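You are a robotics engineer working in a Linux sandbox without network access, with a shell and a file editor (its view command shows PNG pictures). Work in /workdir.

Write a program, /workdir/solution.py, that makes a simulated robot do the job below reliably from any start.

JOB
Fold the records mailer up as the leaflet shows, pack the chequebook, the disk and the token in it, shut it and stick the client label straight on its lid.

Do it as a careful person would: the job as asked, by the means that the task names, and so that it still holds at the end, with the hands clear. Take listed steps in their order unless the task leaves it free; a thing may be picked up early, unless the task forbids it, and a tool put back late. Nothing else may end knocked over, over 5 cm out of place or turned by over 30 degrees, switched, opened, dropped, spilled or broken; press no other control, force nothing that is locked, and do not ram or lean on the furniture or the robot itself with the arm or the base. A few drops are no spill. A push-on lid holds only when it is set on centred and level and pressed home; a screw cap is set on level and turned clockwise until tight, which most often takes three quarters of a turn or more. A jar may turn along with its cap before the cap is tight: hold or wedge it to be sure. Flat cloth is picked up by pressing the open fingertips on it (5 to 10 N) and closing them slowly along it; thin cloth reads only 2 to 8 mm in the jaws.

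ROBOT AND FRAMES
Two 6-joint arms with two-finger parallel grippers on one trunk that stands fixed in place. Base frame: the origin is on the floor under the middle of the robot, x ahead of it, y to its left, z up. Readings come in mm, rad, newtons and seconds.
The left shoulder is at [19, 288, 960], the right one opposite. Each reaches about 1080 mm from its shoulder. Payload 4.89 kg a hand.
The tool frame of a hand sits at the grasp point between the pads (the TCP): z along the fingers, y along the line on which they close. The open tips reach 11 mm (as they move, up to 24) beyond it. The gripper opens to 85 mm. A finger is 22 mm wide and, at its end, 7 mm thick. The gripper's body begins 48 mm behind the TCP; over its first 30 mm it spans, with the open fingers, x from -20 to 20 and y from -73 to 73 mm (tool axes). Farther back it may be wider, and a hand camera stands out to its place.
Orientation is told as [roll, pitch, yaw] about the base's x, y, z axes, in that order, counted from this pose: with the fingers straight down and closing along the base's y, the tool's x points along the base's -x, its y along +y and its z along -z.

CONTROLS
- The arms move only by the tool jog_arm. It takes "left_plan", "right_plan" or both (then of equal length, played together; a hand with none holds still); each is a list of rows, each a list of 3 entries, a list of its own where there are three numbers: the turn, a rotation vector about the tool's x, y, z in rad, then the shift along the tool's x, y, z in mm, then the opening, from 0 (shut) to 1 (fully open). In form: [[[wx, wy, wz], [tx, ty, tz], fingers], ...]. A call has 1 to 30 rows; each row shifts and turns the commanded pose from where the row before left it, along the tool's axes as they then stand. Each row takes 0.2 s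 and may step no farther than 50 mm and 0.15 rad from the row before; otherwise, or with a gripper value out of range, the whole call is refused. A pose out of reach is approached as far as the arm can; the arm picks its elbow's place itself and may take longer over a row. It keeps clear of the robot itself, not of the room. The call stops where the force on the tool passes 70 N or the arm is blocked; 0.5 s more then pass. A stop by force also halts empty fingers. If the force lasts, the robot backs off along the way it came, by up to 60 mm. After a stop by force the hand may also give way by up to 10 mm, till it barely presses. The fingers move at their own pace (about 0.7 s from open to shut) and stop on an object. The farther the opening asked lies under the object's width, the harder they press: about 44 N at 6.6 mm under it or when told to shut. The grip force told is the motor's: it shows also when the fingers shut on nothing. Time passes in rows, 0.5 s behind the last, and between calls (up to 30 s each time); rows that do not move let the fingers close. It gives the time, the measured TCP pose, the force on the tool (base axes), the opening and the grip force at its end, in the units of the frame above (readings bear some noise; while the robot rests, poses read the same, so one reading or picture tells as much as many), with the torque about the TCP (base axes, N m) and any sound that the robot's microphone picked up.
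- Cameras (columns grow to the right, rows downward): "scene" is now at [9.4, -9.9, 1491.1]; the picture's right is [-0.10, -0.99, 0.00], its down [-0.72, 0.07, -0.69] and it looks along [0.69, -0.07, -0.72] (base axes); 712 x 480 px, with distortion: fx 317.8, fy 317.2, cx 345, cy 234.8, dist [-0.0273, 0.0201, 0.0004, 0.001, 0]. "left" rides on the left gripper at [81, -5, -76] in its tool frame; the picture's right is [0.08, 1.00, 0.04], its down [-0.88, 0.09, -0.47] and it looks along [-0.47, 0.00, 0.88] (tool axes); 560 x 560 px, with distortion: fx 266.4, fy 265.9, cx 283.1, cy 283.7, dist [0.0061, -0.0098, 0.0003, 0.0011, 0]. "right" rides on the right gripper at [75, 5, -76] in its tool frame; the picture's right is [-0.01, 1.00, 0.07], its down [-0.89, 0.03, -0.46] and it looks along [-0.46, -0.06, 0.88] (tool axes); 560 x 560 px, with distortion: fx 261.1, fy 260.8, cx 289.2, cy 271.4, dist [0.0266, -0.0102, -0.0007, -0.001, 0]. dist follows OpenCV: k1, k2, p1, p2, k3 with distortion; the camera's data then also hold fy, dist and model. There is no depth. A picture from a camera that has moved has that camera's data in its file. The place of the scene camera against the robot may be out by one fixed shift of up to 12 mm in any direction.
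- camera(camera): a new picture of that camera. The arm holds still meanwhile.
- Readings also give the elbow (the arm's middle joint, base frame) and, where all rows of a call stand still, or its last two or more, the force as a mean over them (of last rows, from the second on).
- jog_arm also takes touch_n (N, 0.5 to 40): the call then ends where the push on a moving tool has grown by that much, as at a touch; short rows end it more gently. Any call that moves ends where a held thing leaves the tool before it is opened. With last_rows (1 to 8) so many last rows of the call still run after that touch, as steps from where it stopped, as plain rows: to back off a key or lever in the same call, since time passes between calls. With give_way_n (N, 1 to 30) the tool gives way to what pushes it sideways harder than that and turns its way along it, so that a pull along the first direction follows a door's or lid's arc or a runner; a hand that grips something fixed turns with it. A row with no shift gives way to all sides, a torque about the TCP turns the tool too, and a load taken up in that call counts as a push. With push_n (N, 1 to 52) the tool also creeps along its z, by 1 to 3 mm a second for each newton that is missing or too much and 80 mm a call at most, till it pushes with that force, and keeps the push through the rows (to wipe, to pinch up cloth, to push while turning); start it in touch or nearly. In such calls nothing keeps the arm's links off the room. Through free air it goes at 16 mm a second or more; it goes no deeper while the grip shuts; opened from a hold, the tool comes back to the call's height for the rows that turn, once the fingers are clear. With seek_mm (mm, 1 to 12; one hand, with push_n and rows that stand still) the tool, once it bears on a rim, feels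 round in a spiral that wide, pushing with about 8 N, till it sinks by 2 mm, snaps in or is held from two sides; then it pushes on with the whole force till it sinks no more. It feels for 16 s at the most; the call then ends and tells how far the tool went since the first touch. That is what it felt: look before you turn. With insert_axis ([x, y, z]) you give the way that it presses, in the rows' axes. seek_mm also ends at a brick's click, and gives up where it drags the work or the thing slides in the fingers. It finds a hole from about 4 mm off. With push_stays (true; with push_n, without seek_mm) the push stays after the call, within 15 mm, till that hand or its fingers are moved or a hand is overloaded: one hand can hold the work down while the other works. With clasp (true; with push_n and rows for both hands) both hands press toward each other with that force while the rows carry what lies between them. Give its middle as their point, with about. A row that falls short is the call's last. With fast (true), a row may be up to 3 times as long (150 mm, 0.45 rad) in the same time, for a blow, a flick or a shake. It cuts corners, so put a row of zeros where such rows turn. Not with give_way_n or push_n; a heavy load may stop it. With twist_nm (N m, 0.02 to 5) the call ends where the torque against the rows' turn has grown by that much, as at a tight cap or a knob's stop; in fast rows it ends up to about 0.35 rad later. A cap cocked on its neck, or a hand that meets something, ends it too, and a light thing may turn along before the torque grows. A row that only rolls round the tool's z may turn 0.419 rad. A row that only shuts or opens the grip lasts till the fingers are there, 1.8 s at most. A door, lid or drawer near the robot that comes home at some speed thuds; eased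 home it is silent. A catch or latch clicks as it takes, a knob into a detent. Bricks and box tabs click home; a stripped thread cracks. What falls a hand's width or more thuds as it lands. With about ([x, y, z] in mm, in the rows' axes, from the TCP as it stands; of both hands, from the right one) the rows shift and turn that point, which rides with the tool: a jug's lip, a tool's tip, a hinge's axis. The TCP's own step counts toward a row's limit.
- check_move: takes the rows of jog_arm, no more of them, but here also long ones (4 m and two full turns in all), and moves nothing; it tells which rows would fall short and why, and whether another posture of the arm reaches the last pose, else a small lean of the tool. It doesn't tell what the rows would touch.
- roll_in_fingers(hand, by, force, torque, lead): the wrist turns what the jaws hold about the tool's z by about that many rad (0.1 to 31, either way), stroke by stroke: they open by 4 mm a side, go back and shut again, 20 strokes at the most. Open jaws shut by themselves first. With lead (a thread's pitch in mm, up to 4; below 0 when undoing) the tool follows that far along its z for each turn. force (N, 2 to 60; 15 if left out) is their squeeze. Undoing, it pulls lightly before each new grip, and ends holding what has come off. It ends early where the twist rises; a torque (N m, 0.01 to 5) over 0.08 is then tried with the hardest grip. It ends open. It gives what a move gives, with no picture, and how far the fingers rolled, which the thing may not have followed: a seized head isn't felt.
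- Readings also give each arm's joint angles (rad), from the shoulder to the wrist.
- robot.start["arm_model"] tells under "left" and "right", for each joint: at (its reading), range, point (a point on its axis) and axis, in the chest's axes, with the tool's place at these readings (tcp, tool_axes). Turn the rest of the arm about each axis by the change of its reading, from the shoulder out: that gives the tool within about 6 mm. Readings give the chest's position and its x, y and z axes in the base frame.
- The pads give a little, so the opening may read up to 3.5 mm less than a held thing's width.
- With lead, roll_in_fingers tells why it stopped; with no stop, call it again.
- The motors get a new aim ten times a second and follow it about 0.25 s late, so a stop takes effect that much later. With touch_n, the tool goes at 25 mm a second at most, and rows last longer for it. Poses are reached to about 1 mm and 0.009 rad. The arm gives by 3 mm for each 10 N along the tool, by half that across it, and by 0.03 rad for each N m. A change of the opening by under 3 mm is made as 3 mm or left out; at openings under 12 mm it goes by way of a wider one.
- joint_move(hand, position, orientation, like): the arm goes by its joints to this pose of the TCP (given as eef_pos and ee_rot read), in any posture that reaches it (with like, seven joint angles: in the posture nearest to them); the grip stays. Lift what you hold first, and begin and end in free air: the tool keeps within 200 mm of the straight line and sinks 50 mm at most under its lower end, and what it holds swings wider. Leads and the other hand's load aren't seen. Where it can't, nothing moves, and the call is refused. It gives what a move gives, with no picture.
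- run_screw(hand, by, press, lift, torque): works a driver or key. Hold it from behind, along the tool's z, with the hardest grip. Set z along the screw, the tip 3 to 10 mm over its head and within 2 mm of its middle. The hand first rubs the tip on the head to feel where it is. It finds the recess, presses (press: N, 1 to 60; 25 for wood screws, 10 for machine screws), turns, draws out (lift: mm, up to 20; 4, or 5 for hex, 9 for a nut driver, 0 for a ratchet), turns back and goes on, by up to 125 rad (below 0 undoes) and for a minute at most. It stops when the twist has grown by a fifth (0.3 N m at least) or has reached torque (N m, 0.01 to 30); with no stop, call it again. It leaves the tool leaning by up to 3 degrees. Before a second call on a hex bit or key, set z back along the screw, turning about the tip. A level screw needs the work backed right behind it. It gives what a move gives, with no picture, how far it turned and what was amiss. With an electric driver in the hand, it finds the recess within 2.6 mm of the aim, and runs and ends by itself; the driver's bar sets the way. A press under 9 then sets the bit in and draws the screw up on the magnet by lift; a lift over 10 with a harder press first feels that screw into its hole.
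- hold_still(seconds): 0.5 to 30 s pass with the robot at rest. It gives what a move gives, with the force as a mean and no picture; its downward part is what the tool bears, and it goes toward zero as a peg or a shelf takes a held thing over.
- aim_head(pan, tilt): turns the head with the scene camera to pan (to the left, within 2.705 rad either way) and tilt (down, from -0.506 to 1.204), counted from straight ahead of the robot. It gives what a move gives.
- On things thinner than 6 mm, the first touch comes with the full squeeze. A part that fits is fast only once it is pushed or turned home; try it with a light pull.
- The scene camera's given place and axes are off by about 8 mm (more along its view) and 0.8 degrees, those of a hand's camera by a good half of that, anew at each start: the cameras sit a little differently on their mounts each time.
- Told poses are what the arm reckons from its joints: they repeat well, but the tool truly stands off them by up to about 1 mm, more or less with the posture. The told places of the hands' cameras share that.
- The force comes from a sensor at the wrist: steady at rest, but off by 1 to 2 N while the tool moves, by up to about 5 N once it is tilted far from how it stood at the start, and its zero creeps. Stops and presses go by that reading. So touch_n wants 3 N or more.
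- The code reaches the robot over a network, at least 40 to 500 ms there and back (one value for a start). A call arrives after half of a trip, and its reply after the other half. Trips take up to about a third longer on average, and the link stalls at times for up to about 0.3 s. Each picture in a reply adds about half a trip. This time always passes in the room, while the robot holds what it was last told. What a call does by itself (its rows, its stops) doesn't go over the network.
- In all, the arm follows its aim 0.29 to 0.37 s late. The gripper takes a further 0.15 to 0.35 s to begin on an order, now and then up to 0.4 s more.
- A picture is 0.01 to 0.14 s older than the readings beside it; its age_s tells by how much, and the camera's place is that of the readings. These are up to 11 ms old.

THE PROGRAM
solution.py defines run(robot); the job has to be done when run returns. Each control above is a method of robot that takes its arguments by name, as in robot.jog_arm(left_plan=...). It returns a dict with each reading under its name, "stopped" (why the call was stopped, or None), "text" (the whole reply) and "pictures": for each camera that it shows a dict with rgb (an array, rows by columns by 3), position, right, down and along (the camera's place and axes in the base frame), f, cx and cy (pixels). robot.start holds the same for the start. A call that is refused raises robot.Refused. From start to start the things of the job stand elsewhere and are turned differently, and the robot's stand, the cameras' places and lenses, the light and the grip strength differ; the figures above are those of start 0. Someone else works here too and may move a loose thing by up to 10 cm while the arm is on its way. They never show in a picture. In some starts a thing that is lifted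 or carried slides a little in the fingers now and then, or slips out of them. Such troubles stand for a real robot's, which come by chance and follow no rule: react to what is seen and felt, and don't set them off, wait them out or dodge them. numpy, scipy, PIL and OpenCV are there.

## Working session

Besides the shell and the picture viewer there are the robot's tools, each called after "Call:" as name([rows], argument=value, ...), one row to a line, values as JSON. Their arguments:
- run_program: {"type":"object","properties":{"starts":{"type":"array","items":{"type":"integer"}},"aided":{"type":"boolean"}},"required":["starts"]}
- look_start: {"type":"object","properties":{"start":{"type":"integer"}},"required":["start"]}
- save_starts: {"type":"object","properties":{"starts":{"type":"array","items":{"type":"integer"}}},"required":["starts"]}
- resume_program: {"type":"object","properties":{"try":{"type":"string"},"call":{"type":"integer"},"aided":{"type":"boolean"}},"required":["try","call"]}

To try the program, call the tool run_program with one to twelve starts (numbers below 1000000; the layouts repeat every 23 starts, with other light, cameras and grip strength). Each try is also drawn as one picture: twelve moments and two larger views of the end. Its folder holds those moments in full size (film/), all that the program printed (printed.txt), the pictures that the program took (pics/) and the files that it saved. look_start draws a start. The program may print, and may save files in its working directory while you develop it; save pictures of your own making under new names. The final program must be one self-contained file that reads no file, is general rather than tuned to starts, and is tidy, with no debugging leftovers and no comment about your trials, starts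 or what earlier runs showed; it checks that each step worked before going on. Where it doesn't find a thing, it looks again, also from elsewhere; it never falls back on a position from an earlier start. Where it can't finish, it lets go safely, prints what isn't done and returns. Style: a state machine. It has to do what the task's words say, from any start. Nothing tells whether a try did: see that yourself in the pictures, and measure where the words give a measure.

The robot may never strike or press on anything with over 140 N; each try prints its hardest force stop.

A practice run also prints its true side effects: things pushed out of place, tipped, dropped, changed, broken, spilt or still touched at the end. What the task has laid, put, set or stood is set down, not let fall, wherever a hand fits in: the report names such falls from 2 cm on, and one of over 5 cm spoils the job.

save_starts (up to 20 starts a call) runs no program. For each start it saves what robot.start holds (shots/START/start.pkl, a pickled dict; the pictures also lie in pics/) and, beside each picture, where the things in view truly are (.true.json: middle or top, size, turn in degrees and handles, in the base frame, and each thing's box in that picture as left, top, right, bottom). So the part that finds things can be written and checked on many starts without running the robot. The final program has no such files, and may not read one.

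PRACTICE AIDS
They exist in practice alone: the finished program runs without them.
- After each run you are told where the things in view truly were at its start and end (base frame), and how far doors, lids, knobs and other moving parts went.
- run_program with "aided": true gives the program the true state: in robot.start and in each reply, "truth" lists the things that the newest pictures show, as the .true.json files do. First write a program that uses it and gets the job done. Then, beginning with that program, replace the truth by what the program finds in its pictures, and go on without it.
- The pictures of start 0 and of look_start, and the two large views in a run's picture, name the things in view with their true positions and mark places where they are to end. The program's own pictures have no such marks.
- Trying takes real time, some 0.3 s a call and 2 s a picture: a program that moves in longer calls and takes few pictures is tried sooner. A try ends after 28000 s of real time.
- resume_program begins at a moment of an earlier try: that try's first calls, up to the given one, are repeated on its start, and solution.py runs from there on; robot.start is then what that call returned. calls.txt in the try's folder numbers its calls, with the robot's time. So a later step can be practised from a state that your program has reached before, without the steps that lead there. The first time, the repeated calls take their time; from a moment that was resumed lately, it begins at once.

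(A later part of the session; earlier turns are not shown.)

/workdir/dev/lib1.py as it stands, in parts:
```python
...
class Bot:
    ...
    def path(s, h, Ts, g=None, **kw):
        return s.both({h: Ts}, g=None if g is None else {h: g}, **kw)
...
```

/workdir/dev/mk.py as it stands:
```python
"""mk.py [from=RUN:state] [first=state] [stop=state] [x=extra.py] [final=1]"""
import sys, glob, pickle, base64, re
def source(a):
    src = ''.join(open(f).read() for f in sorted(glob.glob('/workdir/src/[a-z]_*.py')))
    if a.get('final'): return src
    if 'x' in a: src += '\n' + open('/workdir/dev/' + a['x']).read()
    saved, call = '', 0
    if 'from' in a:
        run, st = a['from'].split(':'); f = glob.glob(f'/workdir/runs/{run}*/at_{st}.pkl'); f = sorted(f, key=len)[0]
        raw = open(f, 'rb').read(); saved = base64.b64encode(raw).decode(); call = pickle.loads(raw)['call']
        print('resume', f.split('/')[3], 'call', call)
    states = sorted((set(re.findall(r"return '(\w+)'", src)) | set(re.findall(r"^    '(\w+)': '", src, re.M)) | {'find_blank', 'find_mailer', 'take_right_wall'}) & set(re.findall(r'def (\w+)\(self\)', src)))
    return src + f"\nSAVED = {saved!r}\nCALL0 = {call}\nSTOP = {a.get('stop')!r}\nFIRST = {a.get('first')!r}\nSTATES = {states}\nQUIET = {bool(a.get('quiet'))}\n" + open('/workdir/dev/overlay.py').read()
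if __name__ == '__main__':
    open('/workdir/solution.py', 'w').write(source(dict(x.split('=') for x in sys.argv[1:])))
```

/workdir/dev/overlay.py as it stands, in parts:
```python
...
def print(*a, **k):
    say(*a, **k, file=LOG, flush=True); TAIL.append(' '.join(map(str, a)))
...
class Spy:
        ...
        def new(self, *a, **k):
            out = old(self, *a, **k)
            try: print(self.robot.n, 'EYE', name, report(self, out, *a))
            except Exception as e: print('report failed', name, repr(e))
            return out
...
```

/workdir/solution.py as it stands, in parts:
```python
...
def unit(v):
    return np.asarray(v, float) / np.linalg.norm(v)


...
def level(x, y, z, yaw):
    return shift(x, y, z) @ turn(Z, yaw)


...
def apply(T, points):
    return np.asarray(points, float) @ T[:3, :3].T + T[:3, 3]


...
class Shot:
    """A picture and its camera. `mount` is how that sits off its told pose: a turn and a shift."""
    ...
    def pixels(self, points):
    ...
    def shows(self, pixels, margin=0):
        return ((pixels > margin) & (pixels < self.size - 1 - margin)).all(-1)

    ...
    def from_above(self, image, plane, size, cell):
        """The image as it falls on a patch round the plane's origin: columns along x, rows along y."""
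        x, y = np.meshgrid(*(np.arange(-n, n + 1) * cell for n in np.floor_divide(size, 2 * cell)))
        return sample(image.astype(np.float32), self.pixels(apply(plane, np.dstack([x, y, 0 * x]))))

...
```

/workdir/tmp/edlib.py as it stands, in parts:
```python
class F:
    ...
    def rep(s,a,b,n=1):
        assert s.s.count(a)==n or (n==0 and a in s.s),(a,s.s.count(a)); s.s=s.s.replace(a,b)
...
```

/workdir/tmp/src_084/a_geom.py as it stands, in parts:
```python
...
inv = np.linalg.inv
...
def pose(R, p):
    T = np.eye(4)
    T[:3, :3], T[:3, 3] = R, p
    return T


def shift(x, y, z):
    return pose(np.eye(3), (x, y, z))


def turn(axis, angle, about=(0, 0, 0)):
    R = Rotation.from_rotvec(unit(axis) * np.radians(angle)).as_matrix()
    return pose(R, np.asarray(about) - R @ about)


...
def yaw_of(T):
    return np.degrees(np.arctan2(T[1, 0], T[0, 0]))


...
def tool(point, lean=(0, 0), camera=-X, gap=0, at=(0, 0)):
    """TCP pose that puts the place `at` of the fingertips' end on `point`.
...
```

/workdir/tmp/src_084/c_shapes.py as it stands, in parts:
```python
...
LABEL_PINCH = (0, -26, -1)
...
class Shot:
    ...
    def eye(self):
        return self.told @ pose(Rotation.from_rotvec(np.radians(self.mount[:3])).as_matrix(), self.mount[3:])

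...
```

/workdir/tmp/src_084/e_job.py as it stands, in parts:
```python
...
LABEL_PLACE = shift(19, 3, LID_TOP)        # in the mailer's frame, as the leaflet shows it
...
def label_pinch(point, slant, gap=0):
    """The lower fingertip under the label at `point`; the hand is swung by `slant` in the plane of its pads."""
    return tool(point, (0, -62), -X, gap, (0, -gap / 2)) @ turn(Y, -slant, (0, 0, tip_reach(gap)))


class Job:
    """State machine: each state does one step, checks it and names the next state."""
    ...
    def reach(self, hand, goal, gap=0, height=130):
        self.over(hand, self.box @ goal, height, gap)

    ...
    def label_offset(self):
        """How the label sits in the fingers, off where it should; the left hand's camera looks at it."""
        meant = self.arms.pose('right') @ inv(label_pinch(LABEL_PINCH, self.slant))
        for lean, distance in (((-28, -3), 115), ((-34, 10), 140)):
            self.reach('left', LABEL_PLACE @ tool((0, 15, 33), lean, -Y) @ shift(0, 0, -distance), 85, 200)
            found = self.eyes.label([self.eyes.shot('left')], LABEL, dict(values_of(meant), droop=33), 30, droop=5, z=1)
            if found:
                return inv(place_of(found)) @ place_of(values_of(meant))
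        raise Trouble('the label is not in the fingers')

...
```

```bash
cd /workdir && ls dev; grep -h "EYE label" runs/0[5-8]*/log.txt | grep -v "droop 0" | cut -c1-120; python3 - <<'EOF'
from PIL import Image
import glob
f=sorted(glob.glob('/workdir/runs/085_start137/pics/*left.png'))[-2]; print(f)
a=Image.open(f).crop((220,110,460,330)).resize((840,770),Image.LANCZOS)
f=sorted(glob.glob('/workdir/runs/084_start122/pics/*left.png'))[-2]; print(f)
b=Image.open(f).crop((220,110,460,330)).resize((840,770),Image.LANCZOS)
o=Image.new('RGB',(1680,770)); o.paste(a,(0,0)); o.paste(b,(840,0)); o.save('/workdir/tmp/v.png')
EOF
```

```text
aided_eyes.py
common.py
dry.py
dry_stubs.py
e1.py
e10.py
e2.py
e3.py
e4.py
e5.py
e6.py
e7.py
e8.py
e9.py
ev_fold.py
ev_fold2.py
ev_fold3.py
ev_item.py
ev_item2.py
ev_item3.py
ev_lid.py
ev_mailer.py
ev_prev.py
ev_survey.py
inject.py
kin.py
layouts.py
lg.sh
lib0.py
lib1.py
lint.py
mk.py
mk_inject.py
mk_items_extra.py
mk_items_runs.py
mk_items_set.py
mont.py
overlay.py
recs.py
redo.py
redo_item.py
sheet.py
v_cols.py
v_item3.py
v_items.py
vis0.py
x1.py
x_rec.py
x_tight.py
x_tip.py
x_view.py
x_weak.py
x_wp.py
333 EYE label True c0.77 m0.91 droop 33 off -0.5 -0.9 -0.0 y-0.4 err 0.3 2.2 -1.7 y0.1
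332 EYE label True c0.75 m0.89 droop 32 off -1.1 -0.8 -0.0 y0.8 err -0.4 2.0 -1.6 y0.8
354 EYE label True c0.66 m0.87 droop 32 off 2.1 0.1 0.0 y0.3 err 0.3 2.7 -1.2 y0.1
334 EYE label True c0.79 m0.89 droop 32 off 0.3 0.0 0.0 y-0.1 err -0.1 2.3 -1.9 y-0.4
325 EYE label True c0.70 m0.89 droop 33 off -1.4 -2.8 0.0 y0.4 err 1.0 1.5 -1.2 y-0.0
340 EYE label True c0.78 m0.95 droop 33 off 0.3 0.0 0.0 y0.3 err 0.4 1.9 -2.1 y-0.5
360 EYE label True c0.74 m0.88 droop 32 off -0.8 -1.1 0.0 y0.0 err 0.9 0.8 -0.3 y0.3
334 EYE label True c0.81 m0.89 droop 32 off -1.3 -0.7 0.0 y0.2 err 1.9 3.2 -1.3 y0.6
387 EYE label True c0.78 m0.90 droop 32 off 0.8 -1.1 0.0 y-0.2 err -0.7 2.5 -2.0 y0.2
361 EYE label True c0.80 m0.87 droop 33 off -0.2 -0.9 0.0 y0.0 err 0.9 2.9 -2.0 y-0.3
346 EYE label True c0.78 m0.89 droop 33 off -2.9 0.8 -0.0 y0.3 err 2.1 2.4 -3.1 y0.1
340 EYE label True c0.79 m0.91 droop 32 off 0.9 1.0 -0.0 y0.4 err -0.1 0.2 -2.0 y0.1
348 EYE label True c0.66 m0.91 droop 32 off 2.0 -2.0 0.0 y0.4 err -0.1 1.7 -1.4 y0.0
336 EYE label True c0.78 m0.89 droop 32 off -1.2 -1.2 -0.0 y0.1 err 0.6 1.2 -1.5 y0.4
374 EYE label True c0.72 m0.89 droop 32 off -2.3 -2.4 0.0 y-0.4 err 1.6 1.2 -1.3 y0.1
414 EYE label True c0.75 m0.89 droop 33 off 0.6 -0.3 -0.0 y1.0 err -0.3 1.3 -0.8 y0.3
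373 EYE label True c0.66 m0.91 droop 32 off 1.3 -1.6 0.0 y0.3 err 0.0 1.2 -0.6 y-0.4
400 EYE label True c0.80 m0.90 droop 32 off -1.0 -3.0 0.0 y-0.1 err 1.0 1.7 -0.7 y0.4
356 EYE label True c0.64 m0.90 droop 33 off 0.3 0.2 0.0 y0.2 err 0.1 1.0 -1.8 y0.3
358 EYE label True c0.75 m0.88 droop 32 off 2.0 -0.7 0.0 y0.6 err -1.0 1.4 -0.9 y-0.4
351 EYE label True c0.77 m0.88 droop 32 off -0.2 0.5 0.0 y-0.3 err -0.5 1.0 -1.9 y0.2
424 EYE label True c0.74 m0.89 droop 32 off 0.5 -0.7 0.0 y0.6 err -0.6 0.8 -1.7 y-0.0
350 EYE label True c0.72 m0.86 droop 32 off 0.3 -1.4 -0.0 y-0.2 err 0.6 1.9 -1.5 y0.4
360 EYE label True c0.75 m0.91 droop 33 off 1.0 -0.4 0.0 y0.7 err -0.8 2.5 -0.9 y0.2
406 EYE label True c0.78 m0.91 droop 32 off -0.9 -2.4 0.0 y0.3 err 0.1 1.7 -0.6 y0.2
354 EYE label True c0.76 m0.91 droop 32 off 0.6 -1.0 0.0 y0.1 err -0.7 2.3 -1.7 y0.5
362 EYE label True c0.80 m0.89 droop 32 off 0.8 -2.9 0.0 y0.1 err -1.4 4.5 0.3 y0.2
366 EYE label True c0.48 m0.84 droop 35 off -4.3 9.6 -0.1 y-1.7 err 4.6 -6.3 -5.9 y2.1
/workdir/runs/085_start137/pics/410_left.png
/workdir/runs/084_start122/pics/413_left.png
```

View /workdir/tmp/v.png

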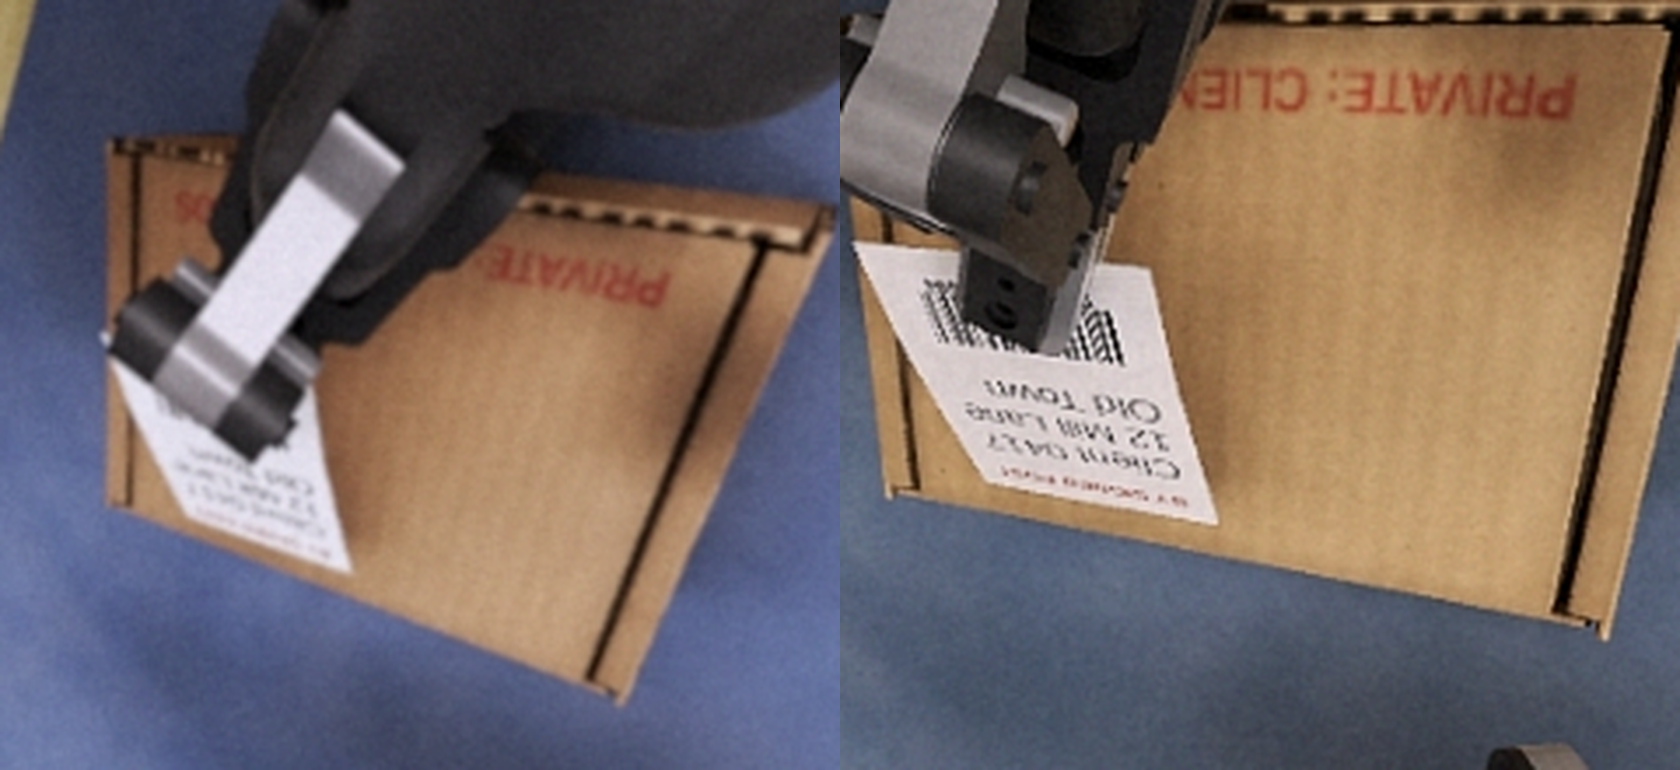

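```bash
cd /workdir && cat > tmp/ed.py <<'EOF'
from edlib import *
with F('src/e_job.py') as f:
    f.rep('''        """How the label sits in the fingers, off where it should; the left hand's camera looks at it."""
        meant = self.arms.pose('right') @ inv(label_pinch(LABEL_PINCH, self.slant))
        for lean, distance in (((-28, -3), 115), ((-34, 10), 140)):
            self.reach('left', LABEL_PLACE @ tool((0, 15, 33), lean, -Y) @ shift(0, 0, -distance), 85, 200)
''', '''        """How the label sits in the fingers, off where it should; the left hand's camera looks at it from beside them."""
        meant = self.arms.pose('right') @ inv(label_pinch(LABEL_PINCH, self.slant))
        for lean, distance in (((-28, -3), 115), ((-34, 10), 140)):
            beside = turn(Z, -self.slant) @ tool((0, 15, 33), lean, -Y) @ shift(0, 0, -distance)
            self.reach('left', LABEL_PLACE @ beside, 85, 200)
''')
EOF
PYTHONPATH=tmp python3 tmp/ed.py; cat dev/dry.py; timeout 550 python3 dev/dry.py 2>&1 | grep -i label
```

```text
"""Dry run on kinematics alone: reach, joint limits, wrist height, arm-to-arm distance."""
import sys, json, pickle, io, contextlib
sys.path.insert(0, '/workdir/dev'); import mk
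import os; os.makedirs('/tmp/dry', exist_ok=True); os.chdir('/tmp/dry'); exec(mk.source({'quiet': 1, **({'x': os.environ['X']} if 'X' in os.environ else {})})); Rot = Rotation
exec(open('/workdir/dev/kin.py').read())
def segd(A, B):
    a = np.concatenate([np.linspace(p, q, 8) for p, q in zip(A, A[1:])]); b = np.concatenate([np.linspace(p, q, 8) for p, q in zip(B, B[1:])])
    return np.linalg.norm(a[:, None] - b, axis=2).min()
class Fake:
    Refused = KeyError
    def __init__(s, n):
        s.start = pickle.load(open(f'/workdir/shots/{n}/start.pkl', 'rb')); d = {}
        for c in ('scene', 'left', 'right'):
            for t in json.load(open(f'/workdir/shots/{n}/pics/000_{c}.true.json'))['things']: d[t['name']] = t
        s.start['truth'] = list(d.values()); s.r = dict(s.start, stopped=None); s.z = d['records mailer']['foot_top_z'][0]
        L = d['client label']; s.pad = level(*L['centre'][:2], s.z, L['yaw']) @ shift(-246, -43, 0)
        s.k = {h: Kin(s.start['arm_model'][h], s.start['chest position']) for h in HANDS}
        s.q = {h: np.array(s.start[h + '_joint angles'])[Kin.IDX] for h in HANDS}
        s.T = {h: Arms(s).pose(h) for h in HANDS}; s.worst = {}
    def note(s, key, v):
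        f = sys._getframe(); names = []
        while f:
            if isinstance(f.f_locals.get('self'), Job) and f.f_code.co_name not in ('stroke', 'run', 'over', 'reach'): names.append(f'{f.f_code.co_name}:{f.f_lineno - f.f_code.co_firstlineno}')
            f = f.f_back
        k = (key, '<'.join(names[:2])); s.worst[k] = min(v, s.worst.get(k, 1e9))
    def chain(s, h):
        F, pts, axs = s.k[h].fk(s.q[h]); return [pts[2], pts[3], pts[4], apply(F, (0, 0, -242)), apply(F, (0, 0, -110))]
    def caps(s, h):
        F, pts, axs = s.k[h].fk(s.q[h]); w3 = apply(F, (0, 0, -242))
        w2 = pts[4] + axs[4] * ((pts[3] - pts[4]) @ axs[4]); w1 = pts[3]
        return [(pts[2], w1), (w1 + unit(w1 - w2) * 20, w2), (w2 + unit(w2 - w3) * 20, w3), (apply(F, (0, 0, -262)), apply(F, (0, 0, -90))), (apply(F, (60, 0, -85)), apply(F, (0, 0, -85)))]
    def upper(s, h):
        F, pts, axs = s.k[h].fk(s.q[h]); top = pts[2] + axs[2] * ((pts[1] - pts[2]) @ axs[2])
        A = np.linspace(pts[1], top, 20); B = np.concatenate([np.linspace(a, b, 12) for a, b in s.caps(OTHER[h])])
        return np.linalg.norm(A[:, None] - B, axis=2).min()
    def leaflet(s, h):
        F, pts, axs = s.k[h].fk(s.q[h]); w3 = apply(F, (0, 0, -242))
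        w2 = pts[4] + axs[4] * ((pts[3] - pts[4]) @ axs[4]); w1 = pts[3]
        caps = [(pts[2], w1), (w1 + unit(w1 - w2) * 20, w2), (w2 + unit(w2 - w3) * 20, w3), (apply(F, (0, 0, -262)), apply(F, (0, 0, -90))), (apply(F, (60, 0, -85)), apply(F, (0, 0, -85)))]
        P = apply(inv(s.pad), np.concatenate([np.linspace(a, b, 12) for a, b in caps]))
        u = unit([0, 145, 280]); Q = P - (0, 275, 0); t = np.clip(Q @ u, 0, 315)
        D = np.linalg.norm(Q - t[:, None] * u - np.clip(Q[:, :1], -220, 200) * X, axis=1) - 42
        if os.environ.get('L') and D.min() < 35: sys.stderr.write(f'{D.min():.0f} cap {D.argmin() // 12}.{D.argmin() % 12} at {P[D.argmin()].round()} tip {apply(inv(s.pad), F[:3, 3]).round()}\n')
        return D.min()
    def jog_arm(s, **kw):
        for h in HANDS:
            for w, t, g in kw.get(h + '_plan', []):
                assert np.linalg.norm(w) <= 0.15 and np.linalg.norm(t) <= 50 and 0 <= g <= 1
                s.T[h] = s.T[h] @ pose(Rot.from_rotvec(w).as_matrix(), t); s.r[h + '_finger_gap'] = g * 85
                if np.linalg.norm(t) + np.linalg.norm(w) == 0: continue
                q, ok = s.k[h].ik(s.T[h], s.q[h], 25); jump = np.abs(q - s.q[h]).max(); s.q[h] = q
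                if not ok: s.note('IKFAIL ' + h, -round(apart(s.k[h].fk(q)[0], s.T[h])[0]))
                if apart(s.k[h].fk(q)[0], s.T[h])[0] > 10: raise Trouble('ik')
                elif q[2] < 0.5: s.note('stretch ' + h, round(q[2], 2))
                m = np.minimum(q - s.k[h].rng[:, 0], s.k[h].rng[:, 1] - q); m[2] = 2.86 - q[2]
                if m.min() < 0.2: s.note(f'limit{m.argmin()} ' + h, round(m.min(), 2))
                if jump > 0.45: s.note('jump ' + h, -round(jump, 2))
                c = s.chain(h); low = min(p[2] for p in c[:4]) - s.z
                if low < 100: s.note('low ' + h, round(low))
                lf = s.leaflet(h)
                if lf < 35: s.note('leaflet ' + h, round(lf))
                d = segd(c, s.chain(OTHER[h]))
                if d < 122: s.note('near', round(d))
                d = min(s.upper(k) for k in HANDS)
                if d < 170: s.note('upper', round(d))
            s.r[h + '_eef_pos'] = s.T[h][:3, 3].tolist(); s.r[h + '_ee_rot'] = Rot.from_matrix(s.T[h][:3, :3] @ np.diag([-1., 1, -1])).as_euler('xyz').tolist()
        return dict(s.r, stopped=None)
    def camera(s, **kw): return s.r
    aim_head = hold_still = camera
exec(open('/workdir/dev/dry_stubs.py').read())
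def one(n):
    f = Fake(n)
    with contextlib.redirect_stdout(io.StringIO()) as o: run(f)
    if o.getvalue().count('\n') > 1: say(n, o.getvalue().split('\n')[1][:80], end='; ')
    return f.worst
if __name__ == '__main__':
    from multiprocessing import Pool
    ns = [int(a) for a in sys.argv[1:]] or range(23); res = {}
    for n, w in zip(ns, Pool(2).map(one, ns)):
        for k, v in w.items(): res.setdefault(k, []).append((v, n))
    say()
    for k, v in list(res.items())[:45]: say(*k, len(v), 'starts; worst', ' '.join(f'{a}@{n}' for a, n in sorted(v)[:3]))
limit2 right stand_by:3<stick_label:15 3 starts; worst 0.14@7 0.14@21 0.19@4
low right fetch_label:8 1 starts; worst 91@22
stretch right fetch_label:9 1 starts; worst 0.43@22
low right fetch_label:9 1 starts; worst 89@22
stretch right fetch_label:11 1 starts; worst 0.44@22
low right fetch_label:11 1 starts; worst 93@22
low right stick_label:9 1 starts; worst 96@22
```

```bash
cd /workdir && cat dev/dry_stubs.py; sed -i 's/\[:45\]/[:90]/' dev/dry.py; cat > dev/x_lab.py <<'EOF'
_lo = Job.label_offset
def label_offset(self):
    import sys; sys.stderr.write(f'slant {self.slant} yaw {yaw_of(self.box):.0f} at {self.box[:2,3].round()}\n')
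    for lean, distance in (((-28, -3), 115), ((-34, 10), 140)):
        beside = turn(Z, -self.slant) @ tool((0, 15, 33), lean, -Y) @ shift(0, 0, -distance)
        self.reach('left', LABEL_PLACE @ beside, 85, 200)
    return np.eye(4)
Job.label_offset = label_offset
EOF
X=x_lab.py timeout 550 python3 dev/dry.py 2>&1 | grep -i "label\|slant\|IK\|near"
```

```text
require = lambda *a: None
def _fb(s):
    s.pad = s.robot.r.pad; T = truth(s.robot.start); s.job = sys._getframe(1).f_locals['self']
    s.it = {n: dict(zip('xyz', T[n]['centre']), z=s.pad[2, 3] - 2, yaw=T[n]['yaw'], **dict(zip(('length', 'width', 'height'), T[n]['size']))) for n in ITEMS}
    return flat_truth(s.robot.start)
Eyes.find_blank = _fb
_edge = Eyes.desk_edge
Eyes.desk_edge = lambda s, shot: _edge(s, Shot('scene', s.robot.start['pictures']['scene'], np.zeros(6))) + 10
Eyes.shot = lambda s, c: None
Eyes.calibrate = lambda s, shots, b, d: flat_truth(s.robot.start)
class _F:
    def __init__(s, v): s.values = v
    def cover(s, v): return 0
    match = 1
    def match_if(s, *a, **k): return 0
Eyes.mailer = lambda s, box, folds, *a: _F({**folds, **values_of(box)})
Eyes.item = lambda s, shot, name, plane, size: s.job.items.get(name, s.it[name]) if size[0] == size[1] else dict(s.it[name], **values_of(plane))
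Eyes.dispenser = lambda s: s.pad @ shift(246, 43, 70)
Eyes.label = lambda s, shots, o, near, *a, **k: near
def _feel(s, hand, depth, force=0, step=0):
    f = sys._getframe(1); z = s.tips(hand)[2] - s.robot.r.z
    d = {'pick': z, 'set_down': z, 'feel_height': z, 'put_in': z - f.f_locals.get('floor', 0)}.get(f.f_code.co_name, 6)
    s.nudge(hand, -d * Z); return True
Arms.feel_down = _feel
Arms.clicks = property(lambda s: 2, lambda s, v: None)
_pp = Job.parking_place
def parking_place(self, hand, name):
    r = _pp(self, hand, name)
    if os.environ.get('P'): sys.stderr.write('%d,%d ' % tuple((inv(self.eyes.pad) @ place_of(r))[:2, 3].round()) + '| ' * (name == 'token'))
    return r
Job.parking_place = parking_place
slant 5 yaw -85 at [ 657. -111.]
slant 0 yaw -87 at [665. -74.]
slant 0 yaw -93 at [ 666. -246.]
slant 0 yaw -97 at [ 623. -255.]
slant 5 yaw -85 at [656. -84.]
slant 0 yaw -95 at [ 637. -236.]
slant 5 yaw -84 at [ 660. -124.]
slant 0 yaw -83 at [636. -26.]
slant 25 yaw -73 at [ 565. -188.]
slant 5 yaw -86 at [ 664. -169.]
slant 0 yaw -93 at [ 622. -219.]
slant 0 yaw -94 at [ 634. -207.]
slant 0 yaw -87 at [637.  44.]
slant 5 yaw -90 at [ 662. -227.]
slant 0 yaw -87 at [ 634. -178.]
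slant 0 yaw -94 at [ 685. -189.]
slant 0 yaw -88 at [666. -61.]
slant 0 yaw -85 at [ 642. -110.]
slant 0 yaw -92 at [ 649. -136.]
slant 0 yaw -90 at [ 599. -250.]
slant 0 yaw -95 at [ 687. -134.]
slant 35 yaw -69 at [ 584. -195.]
slant 0 yaw -95 at [ 651. -197.]
limit2 right stand_by:3<stick_label:15 3 starts; worst 0.14@7 0.14@21 0.19@4
low right fetch_label:8 1 starts; worst 91@22
stretch right fetch_label:9 1 starts; worst 0.43@22
low right fetch_label:9 1 starts; worst 89@22
stretch right fetch_label:11 1 starts; worst 0.44@22
low right fetch_label:11 1 starts; worst 93@22
low right stick_label:9 1 starts; worst 96@22
```

```bash
cd /workdir && python3 dev/mk.py from=085_start137:stick_label
```

```text
resume 085_start137 call 363
```

Call:
resume_program(try="085_start137", call=363, aided=true)

```text
start 137: the program ran to its end; ended at 896 s after 35 calls; force stops 0; side effects: none; picture: runs/086_start137/film.png
truly, at the start (base frame, mm): records mailer middle [826.0, -272.0, 735.0], turned -1.0 degrees; chequebook middle [483.0, -172.0, 741.0], turned 61.0 degrees; records mailer inside top [826.0, -268.0, 736.0], turned -1.0 degrees; disk middle [523.0, -37.0, 742.0], turned 0.0 degrees; token middle [627.0, -10.0, 741.0], turned 77.0 degrees; client label middle [1079.0, -157.0, 804.0], turned -4.0 degrees; records mailer left inner wall middle [625.0, -270.0, 735.0], turned to -0.0 degrees (shut 90.0, open 0.0); records mailer left front ear middle [711.0, -363.0, 735.0], turned to -0.0 degrees (shut 90.0, open 0.0); mailer leaflet middle [848.0, 191.0, 862.0], turned -8.0 degrees; records mailer left wall top middle [663.0, -271.0, 735.0], turned to -0.0 degrees (shut 90.0, open 0.0); records mailer left outer wall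 middle [701.0, -271.0, 735.0], turned to 0.0 degrees (shut 90.0, open 0.0); records mailer left lid wing middle [723.0, -86.0, 735.0], turned to 0.0 degrees (shut 90.0, open 0.0); records mailer tuck flap middle [829.0, 1.0, 735.0], turned to -0.0 degrees (shut 90.0, open 0.0); records mailer front wall middle [825.0, -365.0, 735.0], turned to 0.0 degrees (shut 90.0, open 0.0); records mailer left back ear middle [713.0, -179.0, 735.0], turned to 0.0 degrees (shut 90.0, open 0.0)
truly, at the end (base frame, mm): client label middle [603.0, -212.0, 803.0], turned -67.0 degrees; records mailer right wall top middle [627.0, -277.0, 804.0], turned to 93.5 degrees (shut 90.0, open 0.0); records mailer left wall top middle [558.0, -116.0, 804.0], turned to 94.1 degrees (shut 90.0, open 0.0); records mailer right lid wing middle [626.0, -269.0, 776.0], turned to 89.1 degrees (shut 90.0, open 0.0); records mailer left lid wing middle [563.0, -122.0, 776.0], turned to 88.9 degrees (shut 90.0, open 0.0); records mailer right outer wall middle [629.0, -280.0, 770.0], turned to 89.6 degrees (shut 90.0, open 0.0); records mailer left outer wall middle [557.0, -112.0, 770.0], turned to 89.6 degrees (shut 90.0, open 0.0); records mailer right inner wall middle [626.0, -273.0, 770.0], turned to 85.9 degrees (shut 90.0, open 0.0); records mailer left inner wall middle [560.0, -119.0, 769.0], turned to 85.5 degrees (shut 90.0, open 0.0); records mailer lid middle [593.0, -196.0, 802.0], turned to 91.5 degrees (shut 90.0, open 0.0); records mailer front wall middle [538.0, -219.0, 769.0], turned to 89.6 degrees (shut 90.0, open 0.0); records mailer back wall middle [647.0, -173.0, 770.0], turned to 90.8 degrees (shut 90.0, open 0.0); blue desk pad middle [832.0, -185.0, 731.0], turned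 -4.0 degrees
truly, parts that move: records mailer left inner wall turns from 90 (shut) to 0 (open) degrees: -0 at the start, -0 to 118.1 on the way, 85.5 at the end; records mailer left front ear turns from 90 (shut) to 0 (open) degrees: -0 at the start, -77.7 to 172 on the way, 89.5 at the end; records mailer left wall top turns from 90 (shut) to 0 (open) degrees: -0 at the start, -0 to 95.4 on the way, 94.1 at the end; records mailer left outer wall turns from 90 (shut) to 0 (open) degrees: 0 at the start, 0 to 90.4 on the way, 89.6 at the end; records mailer left lid wing turns from 90 (shut) to 0 (open) degrees: 0 at the start, 0 to 159.9 on the way, 88.9 at the end; records mailer tuck flap turns from 90 (shut) to 0 (open) degrees: -0 at the start, -0.9 to 129 on the way, 88.1 at the end; records mailer front wall turns from 90 (shut) to 0 (open) degrees: 0 at the start, 0 to 161.3 on the way, 89.6 at the end; records mailer left back ear turns from 90 (shut) to 0 (open) degrees: 0 at the start, -76.8 to 165 on the way, 89.5 at the end
== press_label call 374 t=858
```

```bash
cd /workdir && grep "EYE\|label_off" runs/086_start137/log.txt | cut -c1-170; ls runs/086_start137/pics/*.png; python3 - <<'EOF'
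from PIL import Image
import glob
p=sorted(glob.glob('/workdir/runs/086_start137/pics/*.png'))
l=[f for f in p if 'left' in f][-2]; r=[f for f in p if 'right' in f][-2]
o=Image.new('RGB',(1120,560)); o.paste(Image.open(l),(0,0)); o.paste(Image.open(r),(560,0)); o.save('/workdir/tmp/v.png')
EOF
```

```text
365 label_off:5 L -25,44,218 F0,0,-1 g85.1 
366 EYE label True c0.75 m0.87 droop 33 off -0.9 0.7 0.0 y0.5 err 0.9 1.0 -1.9 y-0.1
376 EYE label True c0.55 m1.00 droop 0 off -1.0 -0.4 0.0 y-0.1 err 2.0 -0.2 -1.3 y-0.2
394 EYE label True c0.55 m1.00 droop 0 off -0.6 -0.3 0.0 y0.0 err 1.9 0.6 -2.3 y-0.3
398 EYE mailer match 0.91 moved 0.5 0.3 y-0.1 err 1.2 0.1 0.2 y-0.1 Lid=93 Tk=85 LW=85 RW=85
runs/086_start137/pics/418_left.png
runs/086_start137/pics/428_right.png
runs/086_start137/pics/447_right.png
runs/086_start137/pics/449_scene.png
runs/086_start137/pics/450_left.png
runs/086_start137/pics/451_right.png
```

View /workdir/tmp/v.png

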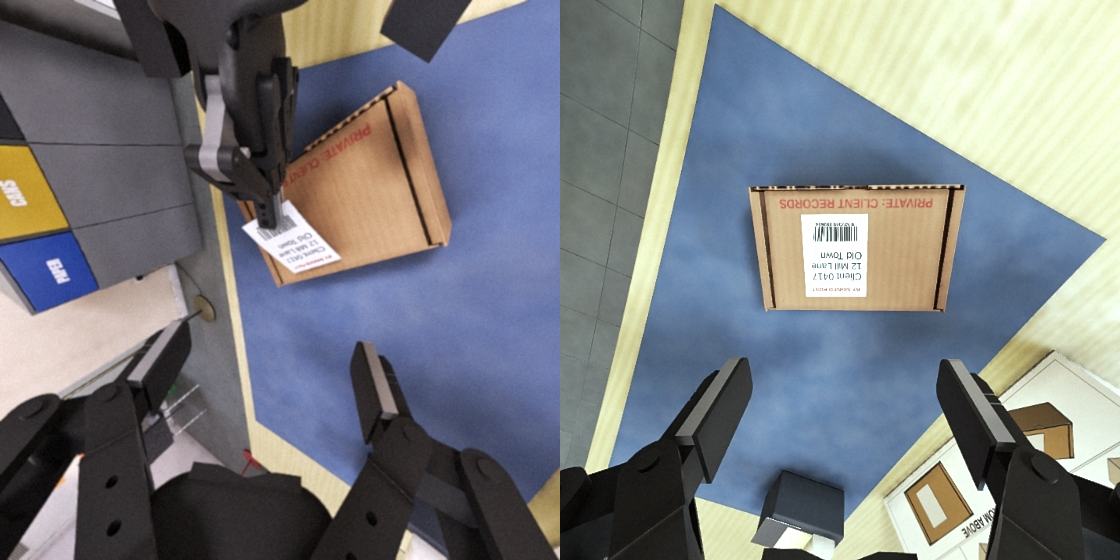

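```bash
cd /workdir && python3 dev/mk.py final=1 && python3 dev/lint.py && cat runs/084_start122/pics/413_left.json | head -c 900; echo; cat > tmp/leaf.py <<'EOF'
import sys, glob, json
sys.path.insert(0,'/workdir')
from solution import *
from PIL import Image, ImageDraw
P={122:(814,-197,746,-8),123:(808,-384,743,-48),124:(848,-156,743,-38),125:(870,-311,732,-41),126:(817,-376,737,-49),127:(839,-102,733,-42),128:(836,-324,729,-42),129:(866,-209,739,-43),130:(856,-385,732,-45),131:(867,-360,744,-49),132:(848,-248,734,-40),137:(833,-185,731,-4)}
o=Image.new('RGB',(480*4,380*3))
u=unit([0,145,280])
for k,(s,p) in enumerate(P.items()):
    pad=level(p[0],p[1],p[2]+2,p[3])
    L=pad@pose(np.column_stack([X,-u,np.cross(X,-u)]),np.array([-10,275,0])+160*u)
    best=None
    for f in sorted(glob.glob(f'/workdir/runs/084_start{s}/pics/*.png')):
        j=json.load(open(f[:-3]+'json')); j=j.get('camera',j) if isinstance(j.get('camera'),dict) else j
        j['rgb']=np.array(Image.open(f).convert('RGB'))
        sh=Shot('x',j,np.zeros(6)); c=apply(L,[(-200,-150,0),(200,-150,0),(200,150,0),(-200,150,0)])
        if (apply(inv(sh.eye()),c)[:,2]<50).any(): continue
        px=sh.pixels(c)
        if not sh.shows(px).all(): continue
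        im=sh.from_above(j['rgb'],L,(480,380),1)
        dark=(im[40:-40,50:-50].max(-1)<70).mean()
        sc=cv2.contourArea(px.astype(np.float32))*(1-dark)**8
        if best is None or sc>best[0]: best=sc,im,f
    im=Image.fromarray(best[1].astype(np.uint8)); ImageDraw.Draw(im).text((3,3),f'{s} {best[2][-13:]}',fill='red')
    o.paste(im,(480*(k%4),380*(k//4)))
o.save('/workdir/tmp/v.png')
EOF
python3 tmp/leaf.py
```

```text
undefined {'trouble'}
unused []
lines 1545 longest 139
{"position": [472.4, -157.3, 1043.8], "right": [-0.3104, 0.8349, -0.4545], "down": [0.7352, 0.514, 0.4421], "along": [0.6027, -0.1969, -0.7733], "f": 316.4, "cx": 281.1, "cy": 271.3, "fy": 315.7, "dist": [-0.026, -0.0041, -0.0001, -0.0017, 0], "model": "radial", "age_s": 0.104}
```

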